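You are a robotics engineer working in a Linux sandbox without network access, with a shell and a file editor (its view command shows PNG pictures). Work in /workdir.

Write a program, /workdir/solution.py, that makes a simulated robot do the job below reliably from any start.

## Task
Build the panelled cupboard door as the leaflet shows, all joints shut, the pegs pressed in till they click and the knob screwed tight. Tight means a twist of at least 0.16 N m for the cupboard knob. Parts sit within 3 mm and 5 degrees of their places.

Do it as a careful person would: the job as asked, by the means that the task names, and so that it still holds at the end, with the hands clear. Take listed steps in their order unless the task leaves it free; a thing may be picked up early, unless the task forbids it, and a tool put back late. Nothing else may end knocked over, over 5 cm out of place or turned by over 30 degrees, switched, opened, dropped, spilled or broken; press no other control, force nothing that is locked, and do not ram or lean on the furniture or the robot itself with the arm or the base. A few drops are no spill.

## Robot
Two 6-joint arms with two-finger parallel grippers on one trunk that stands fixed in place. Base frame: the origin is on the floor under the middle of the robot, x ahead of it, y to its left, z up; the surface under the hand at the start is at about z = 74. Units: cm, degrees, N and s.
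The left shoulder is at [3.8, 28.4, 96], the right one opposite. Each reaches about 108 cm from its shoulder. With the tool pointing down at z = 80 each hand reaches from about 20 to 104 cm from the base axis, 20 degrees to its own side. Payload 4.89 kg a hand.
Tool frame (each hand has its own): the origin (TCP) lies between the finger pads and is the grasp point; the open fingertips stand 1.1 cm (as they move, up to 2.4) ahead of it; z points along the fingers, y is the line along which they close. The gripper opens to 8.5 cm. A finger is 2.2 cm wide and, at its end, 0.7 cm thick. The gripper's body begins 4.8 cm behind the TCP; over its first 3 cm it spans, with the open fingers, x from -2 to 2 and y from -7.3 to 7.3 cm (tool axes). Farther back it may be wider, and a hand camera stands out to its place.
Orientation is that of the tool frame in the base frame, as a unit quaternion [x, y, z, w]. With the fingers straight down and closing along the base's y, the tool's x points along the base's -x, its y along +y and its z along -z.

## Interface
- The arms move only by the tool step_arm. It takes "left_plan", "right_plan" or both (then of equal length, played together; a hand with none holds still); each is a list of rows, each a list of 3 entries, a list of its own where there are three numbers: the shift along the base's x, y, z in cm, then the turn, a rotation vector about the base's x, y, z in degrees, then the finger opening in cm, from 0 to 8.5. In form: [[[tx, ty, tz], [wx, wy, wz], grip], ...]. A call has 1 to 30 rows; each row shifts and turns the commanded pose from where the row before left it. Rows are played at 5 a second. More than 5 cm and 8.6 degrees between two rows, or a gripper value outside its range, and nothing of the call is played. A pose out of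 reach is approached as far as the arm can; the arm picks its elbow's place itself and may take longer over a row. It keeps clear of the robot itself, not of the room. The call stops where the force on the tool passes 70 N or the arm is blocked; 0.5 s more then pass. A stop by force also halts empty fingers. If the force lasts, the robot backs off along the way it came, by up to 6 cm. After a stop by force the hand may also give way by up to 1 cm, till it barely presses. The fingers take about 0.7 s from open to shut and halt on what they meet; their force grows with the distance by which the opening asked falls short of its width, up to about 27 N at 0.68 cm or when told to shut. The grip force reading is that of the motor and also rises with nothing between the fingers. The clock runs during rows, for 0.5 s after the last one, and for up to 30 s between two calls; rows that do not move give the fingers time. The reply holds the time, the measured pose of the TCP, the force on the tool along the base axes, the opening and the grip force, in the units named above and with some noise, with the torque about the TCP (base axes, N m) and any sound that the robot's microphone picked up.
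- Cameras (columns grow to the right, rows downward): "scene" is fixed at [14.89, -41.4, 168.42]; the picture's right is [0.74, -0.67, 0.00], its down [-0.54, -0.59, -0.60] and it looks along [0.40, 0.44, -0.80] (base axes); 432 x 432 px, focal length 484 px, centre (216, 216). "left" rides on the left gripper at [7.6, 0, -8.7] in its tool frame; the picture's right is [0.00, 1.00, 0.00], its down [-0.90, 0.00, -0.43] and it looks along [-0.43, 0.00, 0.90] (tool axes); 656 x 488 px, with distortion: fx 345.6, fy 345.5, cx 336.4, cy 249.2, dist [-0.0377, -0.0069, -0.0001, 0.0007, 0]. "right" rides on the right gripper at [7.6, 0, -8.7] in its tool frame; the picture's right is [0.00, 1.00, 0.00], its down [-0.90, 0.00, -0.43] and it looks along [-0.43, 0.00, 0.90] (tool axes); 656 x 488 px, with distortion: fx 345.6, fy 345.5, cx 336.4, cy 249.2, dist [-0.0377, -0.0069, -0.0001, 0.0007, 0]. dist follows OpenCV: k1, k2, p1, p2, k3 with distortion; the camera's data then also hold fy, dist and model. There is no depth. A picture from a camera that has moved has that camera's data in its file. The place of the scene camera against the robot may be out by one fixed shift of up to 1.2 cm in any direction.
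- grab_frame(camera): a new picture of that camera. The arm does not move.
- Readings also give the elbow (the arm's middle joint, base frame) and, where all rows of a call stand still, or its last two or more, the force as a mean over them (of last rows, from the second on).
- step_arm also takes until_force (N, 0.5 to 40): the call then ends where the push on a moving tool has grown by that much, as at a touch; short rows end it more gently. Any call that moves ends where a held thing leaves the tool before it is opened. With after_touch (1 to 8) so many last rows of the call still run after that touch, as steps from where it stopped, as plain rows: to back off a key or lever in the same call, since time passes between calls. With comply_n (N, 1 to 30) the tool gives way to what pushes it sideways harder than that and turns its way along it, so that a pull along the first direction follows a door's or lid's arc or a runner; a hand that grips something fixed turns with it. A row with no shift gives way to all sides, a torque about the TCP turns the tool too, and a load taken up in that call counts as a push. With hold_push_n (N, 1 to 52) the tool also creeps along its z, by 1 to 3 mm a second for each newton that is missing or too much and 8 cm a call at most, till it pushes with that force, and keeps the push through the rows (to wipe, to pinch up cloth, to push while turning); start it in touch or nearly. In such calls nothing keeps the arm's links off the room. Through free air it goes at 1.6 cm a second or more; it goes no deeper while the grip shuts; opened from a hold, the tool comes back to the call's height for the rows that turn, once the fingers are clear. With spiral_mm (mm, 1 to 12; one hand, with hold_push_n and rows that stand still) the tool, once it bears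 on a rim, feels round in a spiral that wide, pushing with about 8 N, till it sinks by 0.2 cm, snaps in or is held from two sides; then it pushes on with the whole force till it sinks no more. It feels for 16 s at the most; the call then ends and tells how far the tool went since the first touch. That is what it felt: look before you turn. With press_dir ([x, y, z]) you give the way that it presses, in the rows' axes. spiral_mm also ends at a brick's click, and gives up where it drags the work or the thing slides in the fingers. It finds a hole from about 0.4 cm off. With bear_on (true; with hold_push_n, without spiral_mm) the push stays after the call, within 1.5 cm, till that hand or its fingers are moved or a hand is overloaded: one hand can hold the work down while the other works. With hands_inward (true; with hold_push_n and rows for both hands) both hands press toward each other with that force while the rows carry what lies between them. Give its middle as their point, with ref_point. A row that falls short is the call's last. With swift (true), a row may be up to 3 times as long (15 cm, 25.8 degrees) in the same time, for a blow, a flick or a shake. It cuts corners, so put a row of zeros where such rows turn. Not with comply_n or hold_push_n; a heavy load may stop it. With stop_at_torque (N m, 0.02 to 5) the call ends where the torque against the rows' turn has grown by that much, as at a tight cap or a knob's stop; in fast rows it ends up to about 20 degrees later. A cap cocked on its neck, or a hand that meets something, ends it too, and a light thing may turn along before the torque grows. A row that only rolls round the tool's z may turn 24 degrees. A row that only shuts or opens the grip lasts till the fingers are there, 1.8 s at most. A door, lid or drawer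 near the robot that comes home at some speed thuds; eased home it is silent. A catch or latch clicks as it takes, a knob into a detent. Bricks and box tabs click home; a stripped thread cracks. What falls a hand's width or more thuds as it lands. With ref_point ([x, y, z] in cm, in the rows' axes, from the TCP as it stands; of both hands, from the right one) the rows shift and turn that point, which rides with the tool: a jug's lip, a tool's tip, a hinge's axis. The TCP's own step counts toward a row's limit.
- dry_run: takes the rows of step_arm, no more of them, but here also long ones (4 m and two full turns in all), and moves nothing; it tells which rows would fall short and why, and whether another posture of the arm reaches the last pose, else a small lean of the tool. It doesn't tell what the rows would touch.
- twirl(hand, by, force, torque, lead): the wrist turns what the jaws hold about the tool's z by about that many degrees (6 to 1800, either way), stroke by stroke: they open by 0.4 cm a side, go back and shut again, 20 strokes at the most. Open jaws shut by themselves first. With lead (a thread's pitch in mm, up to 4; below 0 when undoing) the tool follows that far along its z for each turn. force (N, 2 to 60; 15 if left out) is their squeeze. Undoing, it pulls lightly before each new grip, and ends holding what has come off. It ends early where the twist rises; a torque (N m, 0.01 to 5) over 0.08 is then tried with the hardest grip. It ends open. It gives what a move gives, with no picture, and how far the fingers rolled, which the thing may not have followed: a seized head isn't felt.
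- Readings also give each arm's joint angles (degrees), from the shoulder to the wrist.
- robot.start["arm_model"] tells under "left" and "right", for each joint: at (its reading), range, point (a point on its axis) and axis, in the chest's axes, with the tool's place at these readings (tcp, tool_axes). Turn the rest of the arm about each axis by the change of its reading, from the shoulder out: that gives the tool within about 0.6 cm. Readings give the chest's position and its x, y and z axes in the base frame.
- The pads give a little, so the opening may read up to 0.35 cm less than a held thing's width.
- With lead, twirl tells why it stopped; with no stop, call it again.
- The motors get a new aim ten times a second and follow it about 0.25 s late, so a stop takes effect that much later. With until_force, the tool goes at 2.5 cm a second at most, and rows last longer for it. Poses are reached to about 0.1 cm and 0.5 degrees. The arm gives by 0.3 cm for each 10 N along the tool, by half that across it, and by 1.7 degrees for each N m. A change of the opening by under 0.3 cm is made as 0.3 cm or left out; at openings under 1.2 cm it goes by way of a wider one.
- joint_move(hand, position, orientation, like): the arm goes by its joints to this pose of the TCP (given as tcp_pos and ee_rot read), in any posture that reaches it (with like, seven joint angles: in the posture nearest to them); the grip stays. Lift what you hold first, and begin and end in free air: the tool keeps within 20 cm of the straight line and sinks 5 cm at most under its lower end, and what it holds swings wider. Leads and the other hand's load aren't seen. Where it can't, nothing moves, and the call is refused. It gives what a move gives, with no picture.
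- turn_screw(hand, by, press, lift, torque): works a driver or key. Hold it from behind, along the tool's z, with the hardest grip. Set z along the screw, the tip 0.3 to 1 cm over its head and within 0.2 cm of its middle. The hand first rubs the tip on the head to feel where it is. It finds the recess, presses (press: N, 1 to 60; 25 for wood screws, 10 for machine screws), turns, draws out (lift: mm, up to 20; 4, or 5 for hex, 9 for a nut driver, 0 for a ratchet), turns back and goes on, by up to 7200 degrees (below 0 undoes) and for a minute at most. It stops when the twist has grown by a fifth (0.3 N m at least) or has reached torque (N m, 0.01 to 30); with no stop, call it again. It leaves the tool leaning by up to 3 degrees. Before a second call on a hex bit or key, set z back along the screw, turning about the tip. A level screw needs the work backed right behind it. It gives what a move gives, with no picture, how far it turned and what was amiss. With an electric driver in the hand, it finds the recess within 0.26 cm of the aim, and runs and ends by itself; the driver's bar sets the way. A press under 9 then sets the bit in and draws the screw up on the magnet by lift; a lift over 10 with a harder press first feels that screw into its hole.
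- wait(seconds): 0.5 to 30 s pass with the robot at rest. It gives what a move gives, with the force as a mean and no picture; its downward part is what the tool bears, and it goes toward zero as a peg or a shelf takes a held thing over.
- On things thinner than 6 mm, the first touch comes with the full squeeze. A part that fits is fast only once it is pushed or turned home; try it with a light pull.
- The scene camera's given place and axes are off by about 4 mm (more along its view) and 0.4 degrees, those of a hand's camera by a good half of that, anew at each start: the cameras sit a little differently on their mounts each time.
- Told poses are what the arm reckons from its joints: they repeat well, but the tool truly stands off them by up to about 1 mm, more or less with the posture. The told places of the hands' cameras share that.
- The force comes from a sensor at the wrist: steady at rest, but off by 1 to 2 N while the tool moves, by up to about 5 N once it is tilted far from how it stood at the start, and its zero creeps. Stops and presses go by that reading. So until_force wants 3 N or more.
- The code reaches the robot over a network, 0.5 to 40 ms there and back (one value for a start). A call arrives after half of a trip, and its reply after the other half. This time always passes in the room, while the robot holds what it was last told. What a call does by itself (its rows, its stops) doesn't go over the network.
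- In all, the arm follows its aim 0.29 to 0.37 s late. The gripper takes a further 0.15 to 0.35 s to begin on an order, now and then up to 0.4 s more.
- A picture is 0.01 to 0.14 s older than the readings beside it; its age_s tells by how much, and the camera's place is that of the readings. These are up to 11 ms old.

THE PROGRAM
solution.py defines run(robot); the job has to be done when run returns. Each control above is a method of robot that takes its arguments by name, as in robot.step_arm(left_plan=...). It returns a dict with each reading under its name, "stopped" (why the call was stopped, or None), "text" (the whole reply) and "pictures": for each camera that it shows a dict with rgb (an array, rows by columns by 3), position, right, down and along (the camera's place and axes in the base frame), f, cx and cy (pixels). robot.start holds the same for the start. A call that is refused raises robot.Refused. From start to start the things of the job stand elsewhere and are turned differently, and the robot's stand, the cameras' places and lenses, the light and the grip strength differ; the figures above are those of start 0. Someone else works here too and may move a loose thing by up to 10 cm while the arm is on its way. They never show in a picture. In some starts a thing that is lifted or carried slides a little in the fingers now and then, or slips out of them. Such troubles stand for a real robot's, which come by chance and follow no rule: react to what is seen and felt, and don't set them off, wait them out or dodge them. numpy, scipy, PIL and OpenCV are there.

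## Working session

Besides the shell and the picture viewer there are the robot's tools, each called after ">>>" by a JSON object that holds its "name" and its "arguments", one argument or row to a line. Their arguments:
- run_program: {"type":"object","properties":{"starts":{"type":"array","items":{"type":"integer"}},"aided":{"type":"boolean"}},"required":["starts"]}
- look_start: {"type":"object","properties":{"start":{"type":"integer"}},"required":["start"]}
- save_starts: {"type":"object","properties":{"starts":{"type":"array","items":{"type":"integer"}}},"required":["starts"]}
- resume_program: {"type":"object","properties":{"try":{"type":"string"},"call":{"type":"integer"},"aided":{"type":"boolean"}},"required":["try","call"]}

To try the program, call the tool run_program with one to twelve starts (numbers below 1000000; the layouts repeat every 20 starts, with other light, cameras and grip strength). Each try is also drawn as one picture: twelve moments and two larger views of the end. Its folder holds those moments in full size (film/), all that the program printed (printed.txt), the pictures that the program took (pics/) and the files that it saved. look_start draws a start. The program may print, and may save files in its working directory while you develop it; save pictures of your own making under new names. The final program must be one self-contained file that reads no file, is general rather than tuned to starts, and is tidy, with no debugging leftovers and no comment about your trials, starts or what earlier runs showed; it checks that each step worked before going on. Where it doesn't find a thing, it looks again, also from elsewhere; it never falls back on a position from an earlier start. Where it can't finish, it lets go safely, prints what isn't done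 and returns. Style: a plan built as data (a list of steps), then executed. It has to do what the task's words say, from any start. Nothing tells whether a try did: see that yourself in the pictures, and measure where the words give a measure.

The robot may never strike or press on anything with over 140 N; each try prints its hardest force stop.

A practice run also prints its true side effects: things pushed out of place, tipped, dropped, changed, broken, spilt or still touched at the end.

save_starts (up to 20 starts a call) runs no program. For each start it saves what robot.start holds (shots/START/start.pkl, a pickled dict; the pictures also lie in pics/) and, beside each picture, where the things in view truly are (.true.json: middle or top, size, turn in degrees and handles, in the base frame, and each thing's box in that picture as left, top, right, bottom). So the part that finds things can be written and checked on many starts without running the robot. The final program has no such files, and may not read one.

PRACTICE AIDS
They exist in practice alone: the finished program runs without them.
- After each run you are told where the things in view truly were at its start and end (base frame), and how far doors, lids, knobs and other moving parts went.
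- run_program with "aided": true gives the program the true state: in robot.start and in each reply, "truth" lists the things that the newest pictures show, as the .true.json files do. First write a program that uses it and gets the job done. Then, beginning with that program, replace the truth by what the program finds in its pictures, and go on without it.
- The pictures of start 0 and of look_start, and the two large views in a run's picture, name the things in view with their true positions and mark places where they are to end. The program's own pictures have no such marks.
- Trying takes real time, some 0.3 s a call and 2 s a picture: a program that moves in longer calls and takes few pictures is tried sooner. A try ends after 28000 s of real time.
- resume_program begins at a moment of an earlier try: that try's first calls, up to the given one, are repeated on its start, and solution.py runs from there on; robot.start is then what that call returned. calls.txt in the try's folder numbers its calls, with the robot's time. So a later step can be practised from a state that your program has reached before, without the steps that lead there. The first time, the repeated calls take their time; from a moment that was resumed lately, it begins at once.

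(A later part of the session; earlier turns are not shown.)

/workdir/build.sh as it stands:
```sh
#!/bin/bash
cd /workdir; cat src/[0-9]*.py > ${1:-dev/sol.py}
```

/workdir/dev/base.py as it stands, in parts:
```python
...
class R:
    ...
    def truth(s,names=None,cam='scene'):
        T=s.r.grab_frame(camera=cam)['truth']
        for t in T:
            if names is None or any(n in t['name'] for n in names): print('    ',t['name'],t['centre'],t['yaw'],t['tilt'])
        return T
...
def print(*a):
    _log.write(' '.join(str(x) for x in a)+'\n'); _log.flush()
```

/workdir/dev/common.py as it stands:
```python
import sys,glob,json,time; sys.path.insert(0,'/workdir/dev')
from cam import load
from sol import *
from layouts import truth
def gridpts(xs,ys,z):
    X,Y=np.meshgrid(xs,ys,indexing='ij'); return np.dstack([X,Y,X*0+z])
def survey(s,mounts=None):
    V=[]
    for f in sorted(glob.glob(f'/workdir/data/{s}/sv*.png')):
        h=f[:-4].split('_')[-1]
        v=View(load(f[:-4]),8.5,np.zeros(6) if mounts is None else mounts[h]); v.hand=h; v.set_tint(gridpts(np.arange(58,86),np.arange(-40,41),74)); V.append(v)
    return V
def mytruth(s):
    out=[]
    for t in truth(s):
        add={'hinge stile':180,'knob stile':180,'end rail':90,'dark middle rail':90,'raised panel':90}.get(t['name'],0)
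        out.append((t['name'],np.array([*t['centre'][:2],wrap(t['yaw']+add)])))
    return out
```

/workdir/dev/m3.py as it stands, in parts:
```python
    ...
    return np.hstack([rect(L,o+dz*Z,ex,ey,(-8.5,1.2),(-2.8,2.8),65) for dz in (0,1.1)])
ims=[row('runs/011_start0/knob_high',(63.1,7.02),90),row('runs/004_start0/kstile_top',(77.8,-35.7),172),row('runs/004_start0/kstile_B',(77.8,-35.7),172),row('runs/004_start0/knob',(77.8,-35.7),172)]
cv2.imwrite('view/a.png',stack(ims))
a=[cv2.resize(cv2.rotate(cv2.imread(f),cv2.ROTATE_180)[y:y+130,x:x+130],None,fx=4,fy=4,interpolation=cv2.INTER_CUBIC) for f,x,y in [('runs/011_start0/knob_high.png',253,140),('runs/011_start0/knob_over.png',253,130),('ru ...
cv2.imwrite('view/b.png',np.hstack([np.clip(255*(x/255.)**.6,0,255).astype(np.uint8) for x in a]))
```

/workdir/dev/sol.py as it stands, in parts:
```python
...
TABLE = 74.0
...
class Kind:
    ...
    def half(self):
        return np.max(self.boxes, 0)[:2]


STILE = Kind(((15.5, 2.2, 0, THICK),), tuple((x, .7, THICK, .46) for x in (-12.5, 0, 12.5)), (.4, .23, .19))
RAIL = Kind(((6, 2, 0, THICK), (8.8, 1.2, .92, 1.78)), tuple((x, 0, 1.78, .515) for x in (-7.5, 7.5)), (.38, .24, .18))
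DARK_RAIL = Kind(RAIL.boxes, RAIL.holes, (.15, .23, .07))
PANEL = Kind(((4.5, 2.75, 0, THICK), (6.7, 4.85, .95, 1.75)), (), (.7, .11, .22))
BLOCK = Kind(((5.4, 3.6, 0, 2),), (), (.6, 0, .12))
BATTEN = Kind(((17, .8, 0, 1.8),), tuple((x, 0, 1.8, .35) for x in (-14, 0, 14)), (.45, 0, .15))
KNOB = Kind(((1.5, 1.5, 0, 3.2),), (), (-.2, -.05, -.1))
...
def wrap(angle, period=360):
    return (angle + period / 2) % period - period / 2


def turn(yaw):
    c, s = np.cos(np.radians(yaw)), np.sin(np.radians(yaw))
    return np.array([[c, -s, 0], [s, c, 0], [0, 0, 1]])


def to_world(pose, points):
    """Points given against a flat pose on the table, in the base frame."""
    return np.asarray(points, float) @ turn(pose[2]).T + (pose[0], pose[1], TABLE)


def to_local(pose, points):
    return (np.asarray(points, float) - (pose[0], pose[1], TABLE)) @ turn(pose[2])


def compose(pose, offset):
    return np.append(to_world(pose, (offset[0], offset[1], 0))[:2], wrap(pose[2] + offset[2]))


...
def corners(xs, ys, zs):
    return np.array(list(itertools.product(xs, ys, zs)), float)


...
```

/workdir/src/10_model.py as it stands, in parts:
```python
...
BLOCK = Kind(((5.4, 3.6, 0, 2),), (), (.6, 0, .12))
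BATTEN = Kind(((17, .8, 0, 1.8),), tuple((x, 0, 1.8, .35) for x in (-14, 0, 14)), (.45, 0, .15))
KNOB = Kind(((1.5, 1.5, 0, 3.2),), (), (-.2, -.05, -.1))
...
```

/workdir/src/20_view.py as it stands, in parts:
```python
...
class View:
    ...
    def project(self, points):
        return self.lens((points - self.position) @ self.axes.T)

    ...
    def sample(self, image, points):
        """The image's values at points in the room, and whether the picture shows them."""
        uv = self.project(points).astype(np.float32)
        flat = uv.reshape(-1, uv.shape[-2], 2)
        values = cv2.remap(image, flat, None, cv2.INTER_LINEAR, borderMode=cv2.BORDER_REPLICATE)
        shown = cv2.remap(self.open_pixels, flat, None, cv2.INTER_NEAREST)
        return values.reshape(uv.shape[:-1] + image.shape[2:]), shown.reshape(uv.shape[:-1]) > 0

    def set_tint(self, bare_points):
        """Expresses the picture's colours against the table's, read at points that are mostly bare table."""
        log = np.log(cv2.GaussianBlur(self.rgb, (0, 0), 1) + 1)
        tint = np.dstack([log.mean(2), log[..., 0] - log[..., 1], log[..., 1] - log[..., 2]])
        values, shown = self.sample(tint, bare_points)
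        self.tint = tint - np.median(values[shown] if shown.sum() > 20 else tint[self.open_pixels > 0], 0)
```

View /workdir/view/a.png

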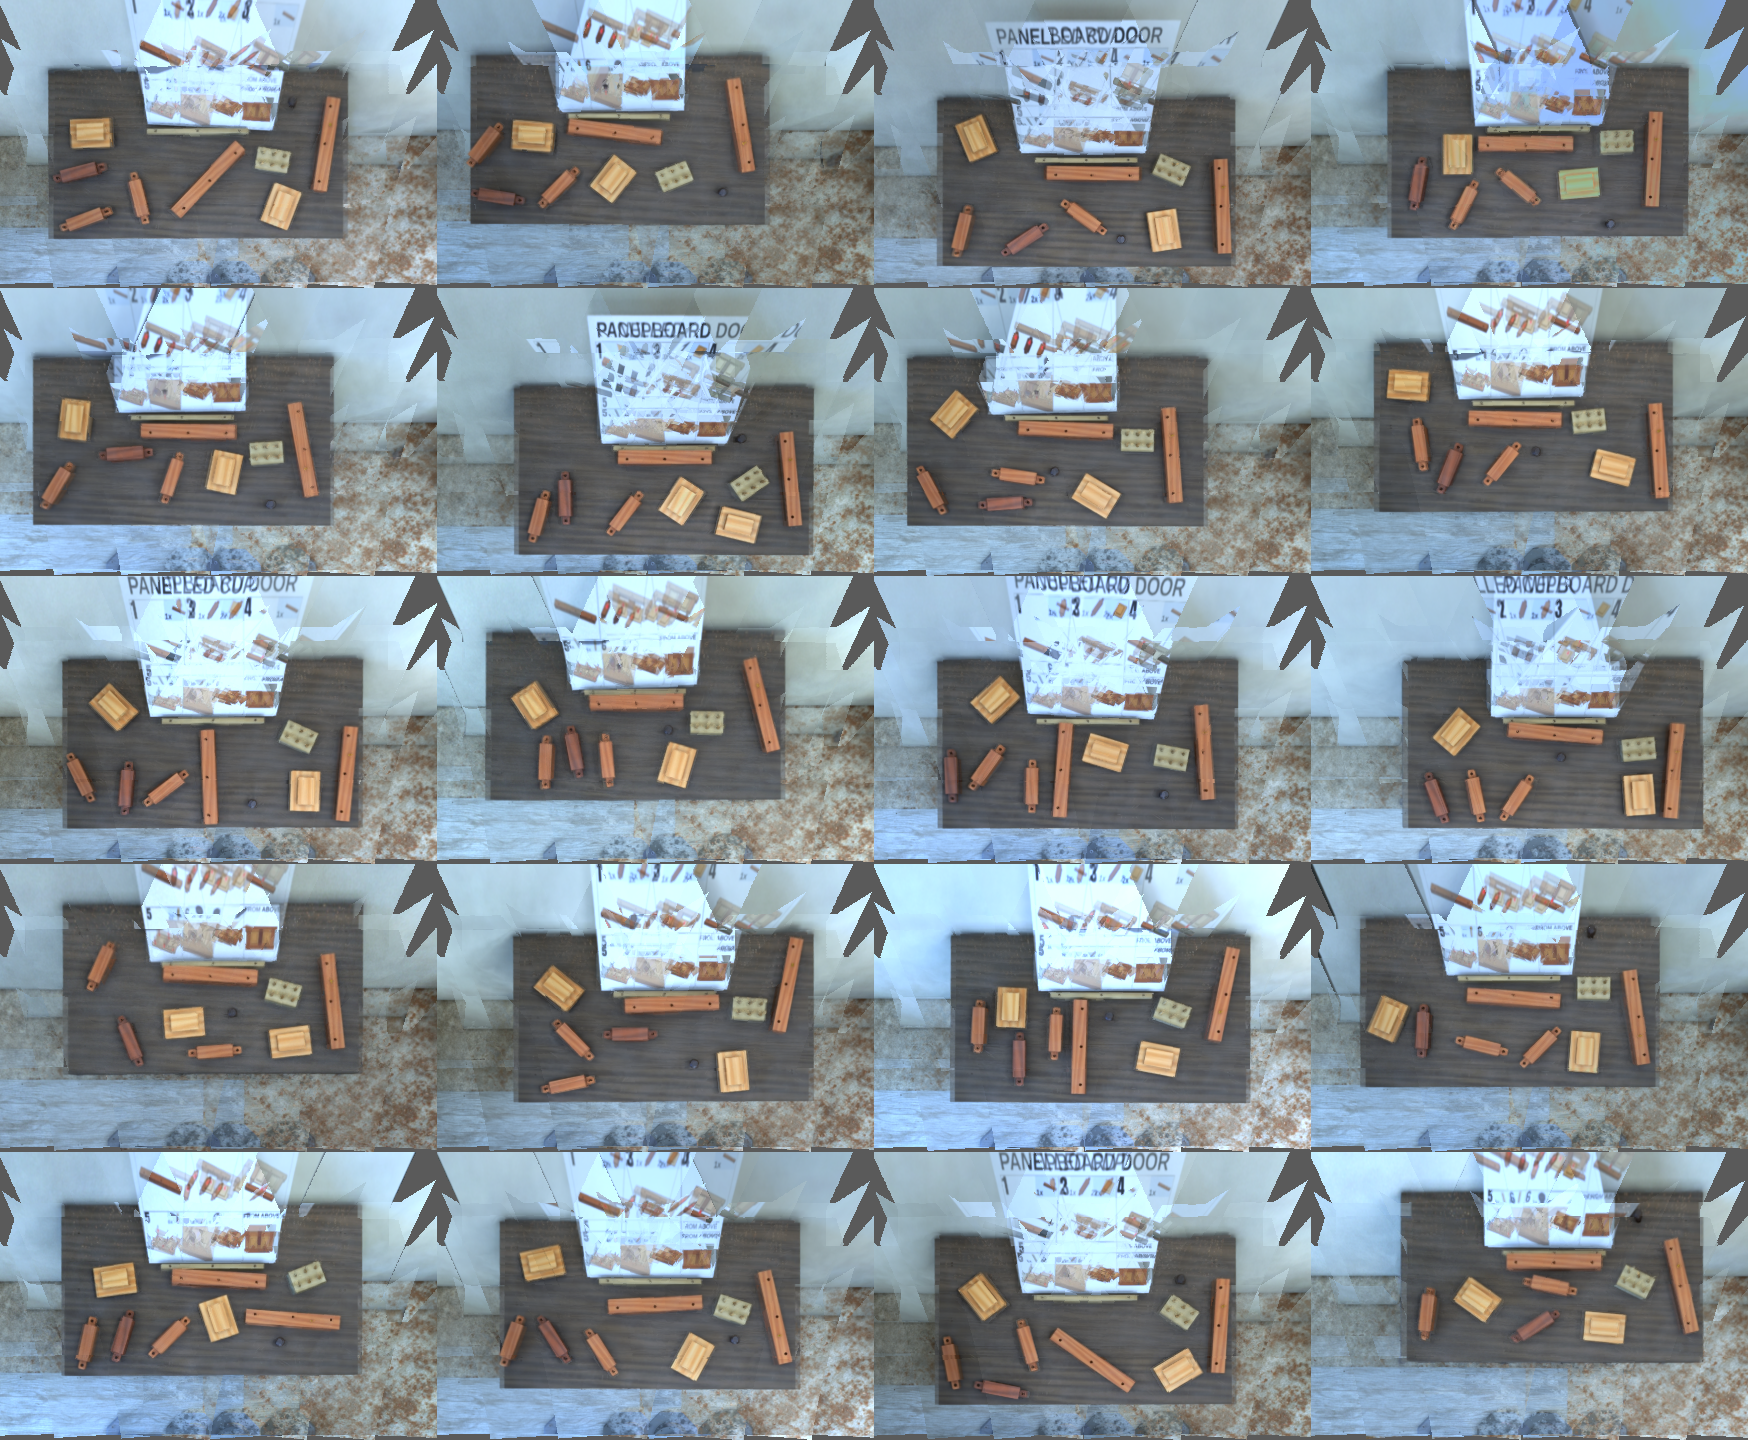

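```bash
cd /workdir && python3 - <<'E'
s=open('src/20_view.py').read()
s=s.replace("""        self.tint = tint - np.median(values[shown] if shown.sum() > 20 else tint[self.open_pixels > 0], 0)
""","""        self.tint = tint - np.median(values[shown] if shown.sum() > 20 else tint[self.open_pixels > 0], 0)
        clipped = self.rgb[..., 0] > 245
        self.tint[clipped, 1] = np.maximum(self.tint[clipped, 1], self.tint[clipped, 2] / 2)

    def hide(self, points):
        \"\"\"Marks what lies behind a convex thing as not shown.\"\"\"
        ahead = points[(points - self.position) @ self.axes[2] > 2]
        if len(ahead) > 2:
            cv2.fillConvexPoly(self.open_pixels, cv2.convexHull(self.project(ahead).astype(np.int32)), 0)
""")
open('src/20_view.py','w').write(s)
E
cat > src/30_find.py <<'E'


def grid(xs, ys, z):
    x, y = np.meshgrid(xs, ys, indexing='ij')
    return np.dstack([x, y, np.full(x.shape, z)])


class Chart:
    """The views' colours on a level plane, seen from above: the median over the views that show a cell."""

    def __init__(self, views, bounds, height, cell=.4):
        self.cell = cell
        self.points = grid(np.arange(*bounds[0], cell), np.arange(*bounds[1], cell), TABLE + height)
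        layers, shown = map(np.array, zip(*(view.sample(view.tint, self.points) for view in views)))
        layers = np.sort(np.where(shown[..., None], layers, 9), 0)
        count = shown.sum(0)[None, ..., None]
        self.tint = sum(np.take_along_axis(layers, np.maximum(count - k, 0) // 2, 0)[0] for k in (0, 1)) / 2
        self.shown = shown.any(0).astype(np.float32)

    def like(self, colour, spread=(.28, .07, .07)):
        return np.exp(-.5 * (((self.tint - colour) / spread) ** 2).sum(-1)).astype(np.float32) * self.shown

    def match(self, kind, likeness, yaws=range(0, 180, 5), prior=0):
        """The pose at which the kind's outline best encloses alike cells and no more, and its score up to 1."""
        reach = int((np.hypot(*kind.half) + 1.6) / self.cell)
        steps = np.arange(-reach, reach + 1) * self.cell
        best = (-9, None)
        for yaw in yaws:
            distance = outside(kind, grid(steps, steps, 0) @ turn(yaw))
            means = []
            for kernel in (np.clip(.5 - distance / self.cell, 0, 1), (distance > .5) & (distance < 1.6)):
                kernel = (kernel / kernel.sum()).astype(np.float32)
                total, seen = (cv2.filter2D(layer, -1, kernel, borderType=cv2.BORDER_CONSTANT) for layer in (likeness, self.shown))
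                means.append(total / np.maximum(seen, .6))
            score = means[0] - means[1] + prior
            peak = np.unravel_index(score.argmax(), score.shape)
            if score[peak] > best[0]:
                best = (float(score[peak]), np.append(self.points[peak][:2], yaw))
        return best


def outside(kind, local):
    """How far points lie outside the kind's plan; negative inside."""
    x, y = abs(local[..., 0]), abs(local[..., 1])
    if kind is KNOB:
        return np.hypot(x, y) - kind.half[0]
    return np.min([np.maximum(x - box[0], y - box[1]) for box in kind.boxes], 0)


def find_table(views):
    """The table top's bounds, ((front, back), (right, left)): the largest dark rectangle."""
    chart = Chart(views, ((20, 135), (-85, 85)), 0, 1)
    dark = np.where(chart.tint[..., 0] < .25, 1, -1) * chart.shown
    rows, bounds = slice(35, 65), [None, None]
    for axis in (1, 0, 1):
        sums = np.append(0, np.cumsum((dark[rows].sum(0) if axis else dark[:, rows].sum(1)) + 2))
        gain = np.triu(sums[None] - sums[:, None])
        first, last = np.unravel_index(gain.argmax(), gain.shape)
        rows = slice(first, last)
        bounds[axis] = np.array([first, last]) + chart.points[0, 0, axis] - .5
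    return np.array(bounds)
E
./build.sh; cat > dev/t_find.py <<'E'
from common import *
for s in range(20):
    t0=time.time(); V=survey(s); B=find_table(V)
    ch=Chart(V,B,1.8,.33); sc,p=ch.match(BATTEN,ch.like(BATTEN.colour),range(84,97,2))
    d=np.hypot(*(ch.points[...,:2]-p[:2]).transpose(2,0,1)); sc2,p2=ch.match(BATTEN,ch.like(BATTEN.colour),range(84,97,2),-1.*(abs(ch.points[...,0]-p[0])<3))
    m=outside(BATTEN,to_local(p,ch.points))<-.3
    print(s,B.ravel(),np.diff(B).ravel(),round(sc,2),p.round(1),round(sc2,2),np.median(ch.tint[m],0).round(2),round(time.time()-t0,1),[ (t['centre'],t['yaw']) for t in truth(s) if 'leaf' in t['name']])
E
python3 dev/t_find.py
```

```text
0 [ 46.5 104.5 -42.5  56.5] [58. 99.] 0.6 [82.1  7.  90. ] 0.17 [ 0.59 -0.    0.1 ] 0.5 [([93.7, 2.4, 87.3], -93.0)]
1 [ 51.5  89.5 -85.5  62.5] [ 38. 148.] 0.69 [87.1 12.2 90. ] 0.1 [ 0.55 -0.    0.11] 0.5 []
2 [ 36.5  77.5 -85.5  51.5] [ 41. 137.] 0.76 [72.5  2.3 90. ] 0.12 [0.53 0.01 0.12] 0.5 [([84.6, 3.1, 87.3], -90.0)]
3 [ 47.5  85.5 -53.5  47.5] [ 38. 101.] 0.61 [82.8 -3.  90. ] 0.12 [0.47 0.01 0.1 ] 0.5 []
4 [ 46.5 104.5 -38.5  61.5] [ 58. 100.] 0.68 [82.5 12.  90. ] 0.2 [ 0.55 -0.    0.1 ] 0.5 []
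5 [ 36.5  94.5 -52.5  46.5] [58. 99.] 0.6 [72.5 -3.  90. ] 0.12 [0.41 0.03 0.14] 0.5 [([83.9, -3.0, 87.3], -90.0)]
6 [ 46.5  84.5 -38.5  62.5] [ 38. 101.] 0.78 [82.5 12.  90. ] 0.2 [0.53 0.01 0.12] 0.4 [([94.3, 13.3, 87.3], -88.0)]
7 [ 51.5  90.5 -47.5  52.5] [ 39. 100.] 0.74 [87.5  2.  90. ] 0.17 [0.59 0.   0.13] 0.4 []
8 [ 41.5  79.5 -48.5  57.5] [ 38. 106.] 0.7 [77.5  2.  90. ] 0.1 [ 0.6  -0.    0.11] 0.4 [([88.9, 2.0, 87.3], -90.0)]
9 [ 51.5 106.5 -42.5  56.5] [55. 99.] 0.66 [87.1  7.  90. ] 0.19 [0.4  0.02 0.13] 0.4 []
10 [ 41.5  86.5 -48.5  51.5] [ 45. 100.] 0.65 [77.5  1.7 90. ] 0.18 [0.57 0.   0.11] 0.4 [([89.0, 0.6, 87.3], -93.0)]
11 [ 41.5  99.5 -58.5  41.5] [ 58. 100.] 0.79 [77.5 -8.3 90. ] 0.2 [0.47 0.01 0.14] 0.5 []
12 [ 54.5  92.5 -85.5  51.5] [ 38. 137.] 0.71 [92.4  1.9 90. ] 0.14 [0.55 0.01 0.13] 0.5 []
13 [ 46.5  78.5 -52.5  84.5] [ 32. 137.] 0.29 [ 78.2 -22.1  84. ] 0.14 [0.43 0.02 0.14] 0.4 []
14 [ 46.5 104.5 -52.5  46.5] [58. 99.] 0.56 [82.1 -3.  90. ] 0.09 [ 0.57 -0.01  0.1 ] 0.4 [([93.9, -3.0, 87.3], -90.0)]
15 [ 51.5  87.5 -85.5  56.5] [ 36. 142.] 0.58 [87.5  6.9 90. ] 0.14 [ 0.59 -0.01  0.1 ] 0.5 []
16 [ 51.5 106.5 -47.5  52.5] [ 55. 100.] 0.74 [87.8  2.  90. ] 0.1 [ 0.52 -0.    0.12] 0.4 []
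17 [ 46.5  84.5 -48.5  53.5] [ 38. 102.] 0.67 [82.8  1.7 90. ] 0.11 [ 0.56 -0.01  0.11] 0.4 [([93.9, 2.0, 87.3], -90.0)]
18 [ 41.5  79.5 -47.5  84.5] [ 38. 132.] 0.68 [77.1  2.3 90. ] 0.13 [ 0.61 -0.    0.11] 0.5 [([88.9, 2.0, 87.3], -90.0)]
19 [ 55.5 114.5 -58.5  42.5] [ 59. 101.] 0.36 [92.5 -8.  90. ] 0.12 [0.31 0.04 0.14] 0.5 []
```

```bash
cd /workdir && python3 - <<'E'
s=open('src/30_find.py').read()
s=s[:s.index('def find_table')]
s+='''def find_table(views, batten):
    """The table top's bounds, ((front, back), (right, left)), measured outward from the batten."""
    chart = Chart(views, ((batten[0] - 50, batten[0] + 35), (batten[1] - 65, batten[1] + 65)), 0, .5)
    bare = (chart.like((0, 0, 0), (.3, .04, .05)) - .35) * chart.shown
    x, y = chart.points[:, 0, 0] - batten[0], chart.points[0, :, 1] - batten[1]

    def edge(profile, at, way):
        order = np.flatnonzero(at * way > 0)[::way]
        return at[order[np.cumsum(profile[order]).argmax()]]

    sides = [edge(bare[(x > -30) & (x < 15)].sum(0), y, way) for way in (-1, 1)]
    flanks = (y > sides[0]) & (y < sides[1]) & (abs(y) > 30)
    return np.array([[edge(bare[:, flanks].sum(1), x, way) for way in (-1, 1)], sides]) + batten[:2, None]


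def find_leaflet(views, batten):
    """The corners of the wedge that the leaflet fills, from the white strip at its foot behind the batten."""
    chart = Chart(views, ((batten[0] + 3.5, batten[0] + 5.5), (batten[1] - 45, batten[1] + 45)), 2, .5)
    white = ((chart.tint[..., 0] > .4) * chart.shown).mean(0)
    middle = chart.points[0, np.convolve(white, np.ones(84), 'same').argmax(), 1]
    profile = ((1, 0), (3, 2), (20.5, 27), (22, 27), (22, 0))
    return np.array([(batten[0] + x, middle + y, TABLE + z) for x, z in profile for y in (-22, 22)])
'''
open('src/30_find.py','w').write(s)
E
sed -i 's/(.45, 0, .15))/(.5, 0, .12))/' src/10_model.py; ./build.sh; cat > dev/t_find.py <<'E'
from common import *
for s in range(20):
    t0=time.time(); V=survey(s)
    ch=Chart(V,((55,110),(-45,45)),1.8,.33); sc,p=ch.match(BATTEN,ch.like(BATTEN.colour),range(84,97,2))
    sc2,p2=ch.match(BATTEN,ch.like(BATTEN.colour),range(84,97,2),-1.*(abs(ch.points[...,0]-p[0])<3))
    B=find_table(V,p); L=find_leaflet(V,p)
    print(s,(B-p[:2,None]).ravel(),round(sc,2),p.round(1),round(sc2,2),L[:,1].mean().round(1),round(time.time()-t0,1),[ (t['centre'],t['yaw']) for t in truth(s) if 'leaf' in t['name']])
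E
python3 dev/t_find.py; python3 - <<'E'
import sys; sys.path.insert(0,'/workdir/dev')
from common import *
# side profile of the leaflet: rectify candidates on planes y=const is ambiguous, so overlay the wedge instead
out=[]
for s,i in ((0,5),(0,2),(8,7),(10,6),(6,4),(19,5)):
    V=survey(s); ch=Chart(V,((55,110),(-45,45)),1.8,.33); sc,p=ch.match(BATTEN,ch.like(BATTEN.colour),range(84,97,2)); L=find_leaflet(V,p)
    v=V[i]; im=v.rgb[:,:,::-1].astype(np.uint8).copy(); U=v.project(L).astype(int)
    for a,b in [(k,k+1) for k in range(0,10,2)]+[(k,(k+2)%10) for k in range(10)]: cv2.line(im,tuple(map(int,U[a])),tuple(map(int,U[b])),(0,255,0),1)
    out.append(cv2.rotate(im,cv2.ROTATE_180)[:330])
cv2.imwrite('/workdir/view/a.png',np.vstack([np.hstack(out[:3]),np.hstack(out[3:])]))
E
```

```text
0 [-35.5  21.5 -49.5  49.5] 0.81 [82.1  6.8 90. ] 0.18 2.8 0.5 [([93.7, 2.4, 87.3], -93.0)]
1 [-35.5  21.5 -49.5  49.5] 0.8 [87.  12.1 90. ] 0.1 11.6 0.5 []
2 [-35.5  21.5 -42.5  49. ] 0.84 [72.5  2.2 90. ] 0.11 3.2 0.5 [([84.6, 3.1, 87.3], -90.0)]
3 [-35.5  22.  -50.   50. ] 0.71 [82.7 -3.1 90. ] 0.23 -3.1 0.5 []
4 [-35.5  21.5 -50.   49.5] 0.82 [82.7 12.1 90. ] 0.18 12.1 0.4 []
5 [-35.5  21.5 -50.   49. ] 0.58 [72.5 -2.8 90. ] 0.19 -3.3 0.5 [([83.9, -3.0, 87.3], -90.0)]
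6 [-35.5  21.5 -50.   49.5] 0.84 [82.4 12.1 90. ] 0.17 13.1 0.5 [([94.3, 13.3, 87.3], -88.0)]
7 [-35.5  22.  -49.5  49. ] 0.86 [87.3  2.2 90. ] 0.2 3.2 0.5 []
8 [-35.5  22.  -49.5  50. ] 0.85 [77.4  1.9 90. ] 0.12 1.9 0.5 [([88.9, 2.0, 87.3], -90.0)]
9 [-35.5  20.5 -49.5  49. ] 0.66 [87.3  6.8 92. ] 0.18 7.3 0.5 []
10 [-36.   21.5 -50.   49.5] 0.81 [77.4  1.5 90. ] 0.21 0.0 0.5 [([89.0, 0.6, 87.3], -93.0)]
11 [-36.   21.5 -50.   49.5] 0.79 [77.4 -8.  90. ] 0.34 -8.0 0.5 []
12 [-36.5  21.5 -50.   49.5] 0.79 [92.6  1.9 90. ] 0.19 1.9 0.5 []
13 [-35.5  22.  -50.   49.5] 0.68 [82.4 -2.8 90. ] 0.29 -2.8 0.5 []
14 [-35.5  21.5 -49.5   4. ] 0.76 [82.1 -3.1 90. ] 0.12 -3.1 0.5 [([93.9, -3.0, 87.3], -90.0)]
15 [-36.   21.5 -50.   49. ] 0.84 [87.7  6.8 90. ] 0.16 6.8 0.5 []
16 [-36.   21.5 -49.5  49.5] 0.85 [87.7  2.2 90. ] 0.15 2.2 0.5 []
17 [-35.5  21.5 -50.   49.5] 0.86 [82.7  1.9 90. ] 0.13 1.9 0.5 [([93.9, 2.0, 87.3], -90.0)]
18 [-35.5  21.5 -42.   50. ] 0.84 [77.1  2.2 90. ] 0.15 2.2 0.4 [([88.9, 2.0, 87.3], -90.0)]
19 [-36.   21.5 -50.   49.5] 0.32 [92.3 -8.  90. ] 0.2 -6.0 0.4 []
```

View /workdir/view/a.png

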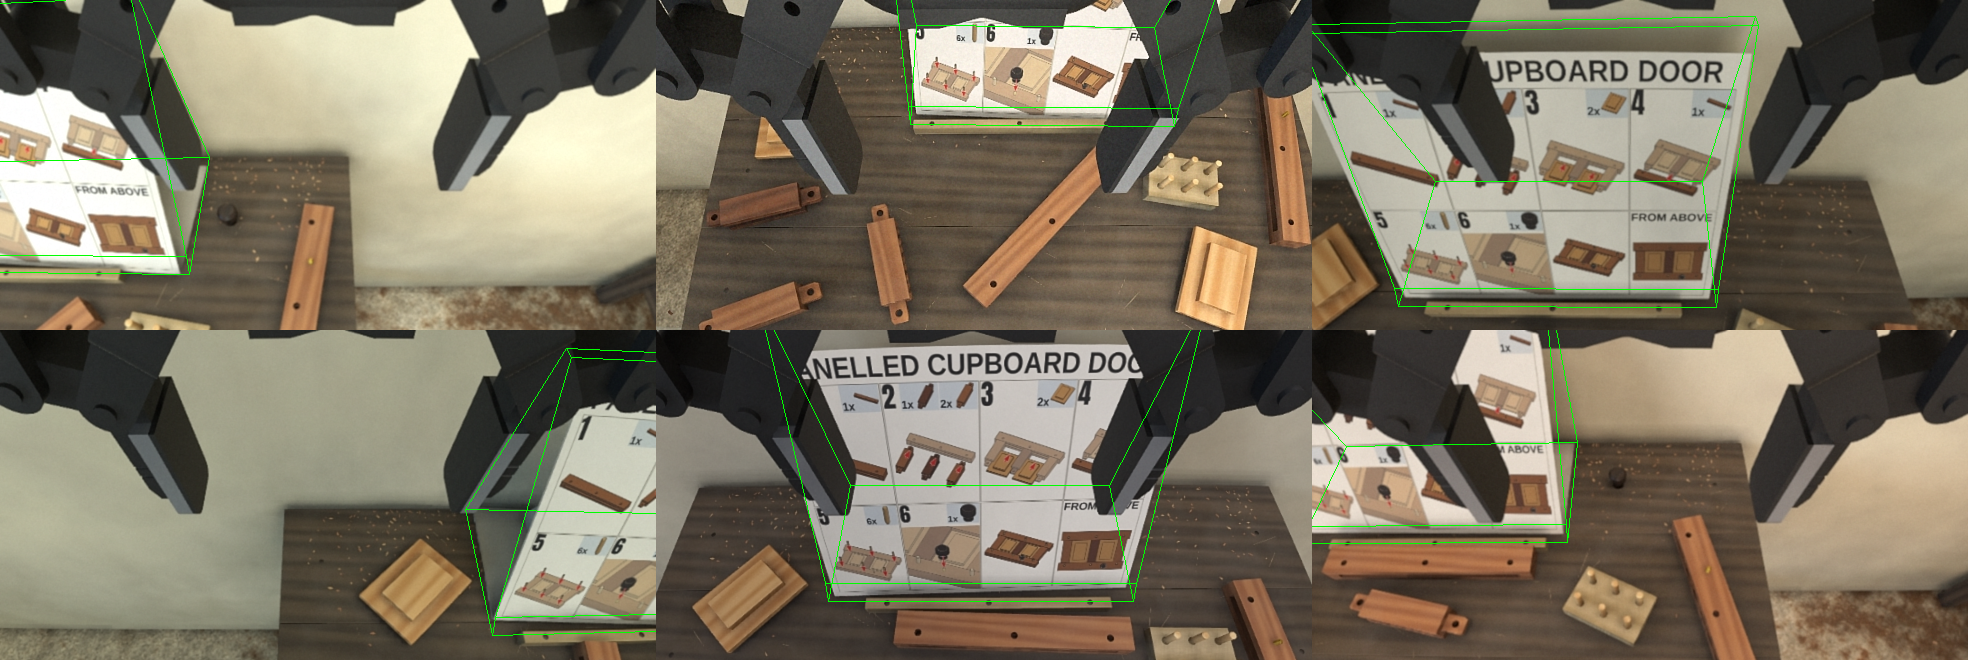

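```bash
cd /workdir && python3 - <<'E'
s=open('src/30_find.py').read()
s=s.replace("""    bare = (chart.like((0, 0, 0), (.3, .04, .05)) - .35) * chart.shown
""","""    wooden = chart.tint[..., 1:].sum(-1) > .1
    bare = (chart.like((0, 0, 0), (.3, .04, .05)) - .35) * chart.shown * ~wooden
""")
s=s.replace("def find_table(",'''def find_batten(views):
    """The pale bar that runs across the table with the white leaflet right behind it."""
    chart = Chart(views, ((50, 115), (-50, 50)), 1.8, 1 / 3)
    white = ((chart.tint[..., 0] > .4) & (chart.tint[..., 1:].sum(-1) < 0)).astype(np.float32)
    backed = cv2.blur(np.roll(white, -12, 0) - np.roll(white, 6, 0), (100, 3))
    score, pose = chart.match(BATTEN, chart.like(BATTEN.colour, (.35, .07, .08)), range(84, 97, 2), .4 * backed)
    return pose if score > .4 else None


def find_table(''')
open('src/30_find.py','w').write(s)
E
cat > src/35_fit.py <<'E'


def outline(kind):
    """Points on the kind's level edges, and at each the way in which the picture should turn darker."""
    points, ways = [], []
    for *half, bottom, top in kind.boxes:
        for axis, sign, z in itertools.product((0, 1), (1, -1), (bottom, top)):
            run = half[1 - axis] - .3
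            way = np.eye(3)[axis] * sign
            for along in np.linspace(-run, run, int(run * 4) + 2):
                points.append(way * half[axis] + np.eye(3)[1 - axis] * along + (0, 0, z))
                ways.append(way)
    for *centre, radius in kind.holes:
        for way in (turn(angle)[:, 0] for angle in range(0, 360, 20)):
            points.append(centre + way * radius)
            ways.append(-way)
    return np.array(points), np.array(ways)


def covered(points, eye, things):
    """Which points lie in or behind one of the things, given as (kind, pose)."""
    hidden = np.zeros(len(points), bool)
    for kind, pose in things:
        start = to_local(pose, points)
        ray = to_local(pose, eye) - start + 1e-9
        for x, y, bottom, top in kind.boxes:
            cuts = (np.array([(-x, -y, bottom - .01), (x, y, top + .01)])[:, None] - start) / ray
            hidden |= np.maximum(cuts.min(0).max(1), 0) < cuts.max(0).min(1)
    return hidden


class Edges:
    """How sharply one view turns darker across a part's expected edges."""

    def __init__(self, view, kind, pose, others, span):
        self.view = view
        local, ways = outline(kind)
        points, across = to_world(pose, local), ways @ turn(pose[2]).T
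        rim = np.einsum('ij,ij->i', outside(kind, local)[:, None] < -.2, np.ones((len(local), 1))) > 0
        self.pixel = np.linalg.norm(points.mean(0) - view.position) / view.focal[0]
        self.steps = np.arange(-int(span / self.pixel) * 2 - 8, int(span / self.pixel) * 2 + 9) * self.pixel / 2
        values, shown = view.sample(view.red, points[:, None] + across[:, None] * self.steps[:, None])
        beside = points + across * .15 + np.outer(local[:, 2] > 0, (0, 0, .03))
        keep = shown[:, abs(self.steps) < 3 * self.pixel].all(1) & ~covered(beside, view.position, [(kind, pose), *others])
        drop = -np.gradient(values, axis=1) * 2 / (values + 15)
        self.strength = (np.tanh(np.maximum(drop, 0) / .15) * shown)[keep]
        self.local, self.ways, self.points, self.across = local[keep], ways[keep], points[keep], across[keep]

    def score(self, moves):
        """The summed strength for each small move (dx, dy, dyaw) of the part in its own axes."""
        lever = np.radians(self.local[:, 0] * self.ways[:, 1] - self.local[:, 1] * self.ways[:, 0])
        shift = moves @ np.column_stack([self.ways[:, :2], lever]).T
        index = np.clip(np.rint((shift - self.steps[0]) * 2 / self.pixel), 0, len(self.steps) - 1).astype(int)
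        return self.strength[np.arange(len(self.local)), index].sum(1)

    def lock(self):
        """Notes where in the picture the nearest real edge runs, and how clear it is."""
        near = self.strength * np.exp(-.5 * (self.steps / self.pixel / 2.5) ** 2)
        peak = self.steps[near.argmax(1)]
        mass = (self.strength * (abs(self.steps - peak[:, None]) < 2.1 * self.pixel)) ** 3 + 1e-12
        shift = mass @ self.steps / mass.sum(1)
        self.weight = near.max(1)
        self.found = self.view.project(self.points + self.across * shift[:, None])
        tangent = self.view.project(self.points + np.cross(self.across, (0, 0, .05))) - self.view.project(self.points)
        self.normal = tangent[:, ::-1] * (1, -1) / np.linalg.norm(tangent, axis=1, keepdims=True)

    def misfit(self, pose):
        """In pixels, for each point."""
        return ((self.view.project(to_world(pose, self.local)) - self.found) * self.normal).sum(1)


def edges_in(views, kind, pose, others, span):
    return [e for e in (Edges(view, kind, pose, others, span) for view in views) if len(e.local) > 12]


def fit(kind, pose, views, others=(), span=.8):
    """Refines a pose by the part's edges. Gives it with the share of the shown edge points that agree."""
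    edges = edges_in(views, kind, pose, others, 2 * span)
    if not edges:
        return pose, 0
    steps = np.linspace(-span, span, 17)
    moves = corners(steps, steps, np.degrees(steps[::2] / np.hypot(*kind.half)))
    pose = compose(pose, moves[sum(e.score(moves) for e in edges).argmax()])
    for _ in range(3):
        edges = edges_in(views, kind, pose, others, 0)
        if not edges:
            return pose, 0
        for e in edges:
            e.lock()
        start = pose
        pose = least_squares(lambda p: np.concatenate([e.misfit(p) * e.weight for e in edges] + [(p - start) * .5]),
                             start, loss='cauchy', f_scale=.4).x
    return pose, np.mean(np.concatenate([(abs(e.misfit(pose)) < 1.5) & (e.weight > .2) for e in edges]))
E
sed -i '/rim = np.einsum/d' src/35_fit.py; ./build.sh; cat > dev/t_find.py <<'E'
from common import *
KS={'hinge stile':STILE,'knob stile':STILE,'end rail':RAIL,'dark middle rail':DARK_RAIL,'raised panel':PANEL,'joint peg block':BLOCK,'cupboard knob':KNOB}
for s in map(int,sys.argv[1:]):
    t0=time.time(); V=survey(s); bat=find_batten(V); B=find_table(V,bat); L=find_leaflet(V,bat)
    bat2,q=fit(BATTEN,bat,V)
    for v in V: v.hide(L)
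    print(s,(B-bat[:2,None]).ravel(),bat2.round(2),round(q,2),end=' | ')
    T=[(n,p) for n,p in mytruth(s) if n in KS]
    taken=[(BATTEN,bat2)]
    for kind,n,h in ((STILE,2,2.7),(PANEL,2,2),(BLOCK,1,2),(RAIL,3,2.4),(KNOB,1,2.2)):
        ch=Chart(V,B+(-2,2),h,.4)
        like=ch.like(kind.colour) if kind is not KNOB else ch.like(kind.colour,(.35,.04,.05))
        if kind is RAIL: like=np.maximum(like,ch.like(DARK_RAIL.colour))
        for i in range(n+1):
            for k,p in taken: like=like*(outside(k,to_local(p,ch.points))>.5)
            sc,p=ch.match(kind,like,range(0,180,5) if kind is not KNOB else [0],-1.*(ch.points[...,0]>B[0,1]-1.5))
            if i==n: print(f'[{sc:.2f}]',end=' '); break
            q=0
            if kind is not KNOB:
                p,q=max((fit(kind,p+(0,0,f),V) for f in ((0,180) if kind is STILE else (0,))),key=lambda r:r[1])
            taken.append((kind,p))
            nm,tp=min(T,key=lambda t:np.hypot(*(t[1]-p)[:2]))
            e=np.hypot(*(tp-p)[:2]); a=wrap(p[2]-tp[2],360 if kind is STILE else 180)*(kind is not KNOB)
            print(f"{sc:.2f}/{q:.2f}"+(f' !!{nm} {e:.1f} {a:.0f}' if e>.6 or abs(a)>1.5 or KS[nm].boxes!=kind.boxes else ''),end=' ')
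    print(round(time.time()-t0,1))
E
python3 dev/t_find.py $(seq 0 9) > /tmp/a & python3 dev/t_find.py $(seq 10 19) > /tmp/b; wait; cat /tmp/a /tmp/b
```

```text
0 [-35.5  21.5 -49.5  49.5] [82.15  6.96 90.22] 0.86 | 0.81/0.79 0.81/0.76 [0.42] 0.67/0.84 0.52/0.83 [0.06] 0.82/0.79 [0.16] 0.76/0.82 0.67/0.80 0.63/0.74 [0.02] 0.41/0.00 !!end rail 4.8 0 [0.44] 8.7
1 [-35.5  21.5 -49.5  49.5] [87.28 12.11 90.03] 0.53 | 0.82/0.69 !!knob stile 0.6 0 0.81/0.65 [0.36] 0.73/0.69 0.52/0.82 [0.07] 0.81/0.58 [0.12] 0.75/0.75 0.49/0.85 0.44/0.77 [0.05] 0.61/0.00 !!knob stile 23.3 -0 [0.40] 9.0
2 [-35.5  21.5 -49.5  49.5] [72.44  2.32 90.05] 0.74 | 0.83/0.86 0.74/0.97 [0.37] 0.75/0.83 0.39/0.71 [0.07] 0.76/0.84 [0.19] 0.80/0.68 0.70/0.69 0.67/0.68 [0.03] 0.34/0.00 !!cupboard knob 0.8 -0 [0.21] 9.0
3 [-35.5  21.5 -50.   49.5] [83.07 -3.13 89.91] 0.55 | 0.83/0.46 0.68/0.76 [0.46] 0.63/0.76 0.63/0.53 [0.08] 0.68/0.65 [0.17] 0.75/0.75 0.73/0.48 !!end rail 0.2 3 0.68/0.77 [0.05] 0.35/0.00 !!dark middle rail 4.2 0 [0.30] 8.6
4 [-35.5  21.5 -50.   49.5] [82.66 12.16 90.08] 0.53 | 0.86/0.58 0.82/0.65 [0.36] 0.76/0.62 0.51/0.71 [0.05] 0.82/0.65 [0.16] 0.79/0.62 0.70/0.55 0.64/0.66 [0.03] 0.36/0.00 !!end rail 7.8 0 [0.34] 8.6
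5 [-35.5  21.5 -50.   49. ] [72.41 -2.96 89.95] 0.48 | 0.78/0.75 0.78/0.79 [0.37] 0.70/0.89 0.65/0.91 [0.07] 0.77/0.76 [0.23] 0.79/0.89 0.71/0.92 0.68/0.74 [0.01] 0.29/0.00 !!end rail 7.6 0 [0.28] 8.5
6 [-35.5  22.  -50.   49.5] [82.49 12.07 90.05] 0.7 | 0.84/0.82 0.80/0.87 [0.35] 0.74/0.80 0.48/0.93 [0.06] 0.80/0.73 [0.19] 0.80/0.77 0.70/0.86 0.62/0.91 [0.03] 0.44/0.00 [0.30] 8.9
7 [-35.5  22.  -49.5  49.5] [87.42  2.12 90.5 ] 0.59 | 0.84/0.77 0.80/0.89 [0.37] 0.73/0.84 0.41/0.74 [0.09] 0.80/0.79 [0.20] 0.82/0.67 0.75/0.62 0.68/0.55 [0.03] 0.34/0.00 [0.29] 9.1
8 [-35.5  22.  -50.   50. ] [77.59  1.87 90.52] 0.75 | 0.83/0.92 0.77/0.76 [0.35] 0.75/0.87 0.40/0.77 [0.08] 0.83/0.87 [0.22] 0.79/0.70 0.63/0.75 0.58/0.96 [0.02] 0.29/0.00 [0.27] 9.1
9 [-35.5  20.5 -49.5  49.5] [87.5   6.96 90.17] 0.37 | 0.84/0.54 0.80/0.80 [0.46] 0.76/0.74 0.49/0.55 [0.09] 0.83/0.67 [0.25] 0.81/0.64 0.74/0.64 0.70/0.56 [0.10] 0.35/0.00 !!cupboard knob 1.0 -0 [0.28] 9.1
10 [-36.   21.5 -50.   49.5] [77.39  1.64 89.69] 0.71 | 0.80/0.77 0.76/0.85 [0.39] 0.73/0.77 0.49/0.87 [0.05] 0.83/0.63 [0.19] 0.79/0.82 0.71/0.86 0.51/0.79 [0.02] 0.46/0.00 !!hinge stile 13.8 0 [0.36] 9.0
11 [-36.   22.  -49.5  49.5] [77.56 -8.21 90.14] 0.6 | 0.85/0.76 0.83/0.69 [0.51] 0.74/0.88 0.58/0.88 [0.06] 0.78/0.79 [0.23] 0.81/0.81 0.80/0.77 0.73/0.72 [0.03] 0.46/0.00 !!cupboard knob 0.7 -0 [0.28] 8.8
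12 [-36.5  21.5 -49.5  49.5] [92.55  1.88 90.07] 0.46 | 0.81/0.89 0.81/0.69 [0.37] 0.76/0.94 0.72/0.75 [0.07] 0.79/0.88 [0.11] 0.81/0.73 0.74/0.54 0.68/0.70 [0.04] 0.34/0.00 [0.30] 8.9
13 [-35.5  22.  -50.   49.5] [82.49 -2.91 90.64] 0.48 | 0.81/0.62 0.76/0.76 [0.34] 0.75/0.74 0.39/0.68 [0.07] 0.80/0.65 [0.21] 0.80/0.67 0.78/0.73 0.76/0.63 [0.03] 0.40/0.00 !!cupboard knob 0.6 0 [0.38] 8.6
14 [-35.5  21.5 -49.5  48.5] [82.09 -2.92 89.89] 0.8 | 0.78/0.89 !!knob stile 0.6 -1 0.73/0.75 [0.45] 0.72/0.87 0.57/0.78 [0.05] 0.83/0.88 [0.14] 0.73/0.79 0.66/0.76 0.60/0.66 [0.01] 0.62/0.00 !!hinge stile 6.1 0 [0.50] 8.5
15 [-36.   21.5 -49.5  49.5] [87.66  6.87 90.16] 0.65 | 0.83/0.89 0.81/0.92 [0.39] 0.73/0.90 0.51/0.71 [0.05] 0.79/0.83 [0.14] 0.80/0.85 0.78/0.74 0.69/0.53 [0.03] 0.30/0.00 !!end rail 3.7 -0 [0.29] 8.4
16 [-35.5  21.5 -49.5  49.5] [87.73  2.13 90.03] 0.64 | 0.83/0.86 0.83/0.70 [0.41] 0.78/0.73 0.55/0.65 [0.05] 0.79/0.72 [0.16] 0.83/0.52 0.69/0.51 0.66/0.57 [0.03] 0.46/0.00 !!end rail 9.0 0 [0.42] 9.2
17 [-35.5  21.5 -50.   49.5] [82.67  1.81 89.41] 0.63 | 0.83/0.70 0.81/0.92 [0.43] 0.75/0.76 0.45/0.82 [0.05] 0.81/0.70 [0.17] 0.78/0.78 0.68/0.70 0.60/0.96 [0.04] 0.36/0.00 !!dark middle rail 5.2 -0 [0.36] 8.9
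18 [-35.5  22.  -50.   50. ] [77.19  2.11 90.6 ] 0.67 | 0.84/0.53 0.79/0.81 [0.36] 0.71/0.70 0.42/0.72 [0.07] 0.81/0.60 [0.22] 0.79/0.68 0.65/0.81 0.36/0.86 [0.02] 0.29/0.00 !!dark middle rail 3.9 -0 [0.32] 9.0
19 [-36.   21.5 -50.   49.5] [92.17 -8.16 90.01] 0.38 | 0.86/0.58 0.79/0.80 [0.36] 0.73/0.79 0.63/0.73 [0.05] 0.82/0.82 [0.16] 0.78/0.68 0.74/0.48 !!dark middle rail 0.1 -2 0.70/0.55 [0.01] 0.25/0.00 !!end rail 39.7 0 [0.24] 9.2
```

```bash
cd /workdir && cat > dev/t_knobcrop.py <<'E'
from common import *
rows=[]
for s in range(20):
    V=survey(s); p=[p for n,p in mytruth(s) if 'cupboard' in n][0]; P=np.array([[*p[:2],75.8]]); row=[]
    for v in V:
        _,ok=v.sample(v.red,P)
        if ok[0]:
            u=v.project(P)[0]; c=cv2.getRectSubPix(v.rgb,(44,44),tuple(map(float,u))); row.append(cv2.rotate(cv2.resize(np.clip(c[:,:,::-1]*1.7,0,255).astype(np.uint8),None,fx=2.5,fy=2.5,interpolation=cv2.INTER_CUBIC),cv2.ROTATE_180))
    while len(row)<8: row.append(row[0]*0)
    r=np.hstack(row); cv2.putText(r,str(s),(2,14),0,.5,(0,255,255)); rows.append(r)
cv2.imwrite('view/a.png',np.hstack([np.vstack(rows[:10]),np.vstack(rows[10:])]))
out=[]
for f in ['runs/011_start0/knob_high','runs/011_start0/knob_on','runs/013_start0/knob_tight','runs/011_start0/knob_hover','data/3/knob_right']:
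    c=cv2.imread(f+'.png'); c=cv2.rotate(c,cv2.ROTATE_180)[120:280,250:390]; out.append(cv2.resize((255*(c/255)**.6).astype(np.uint8),None,fx=2.6,fy=2.6,interpolation=cv2.INTER_CUBIC))
cv2.imwrite('view/b.png',np.hstack(out))
E
python3 dev/t_knobcrop.py
```

```text
(no output)
```

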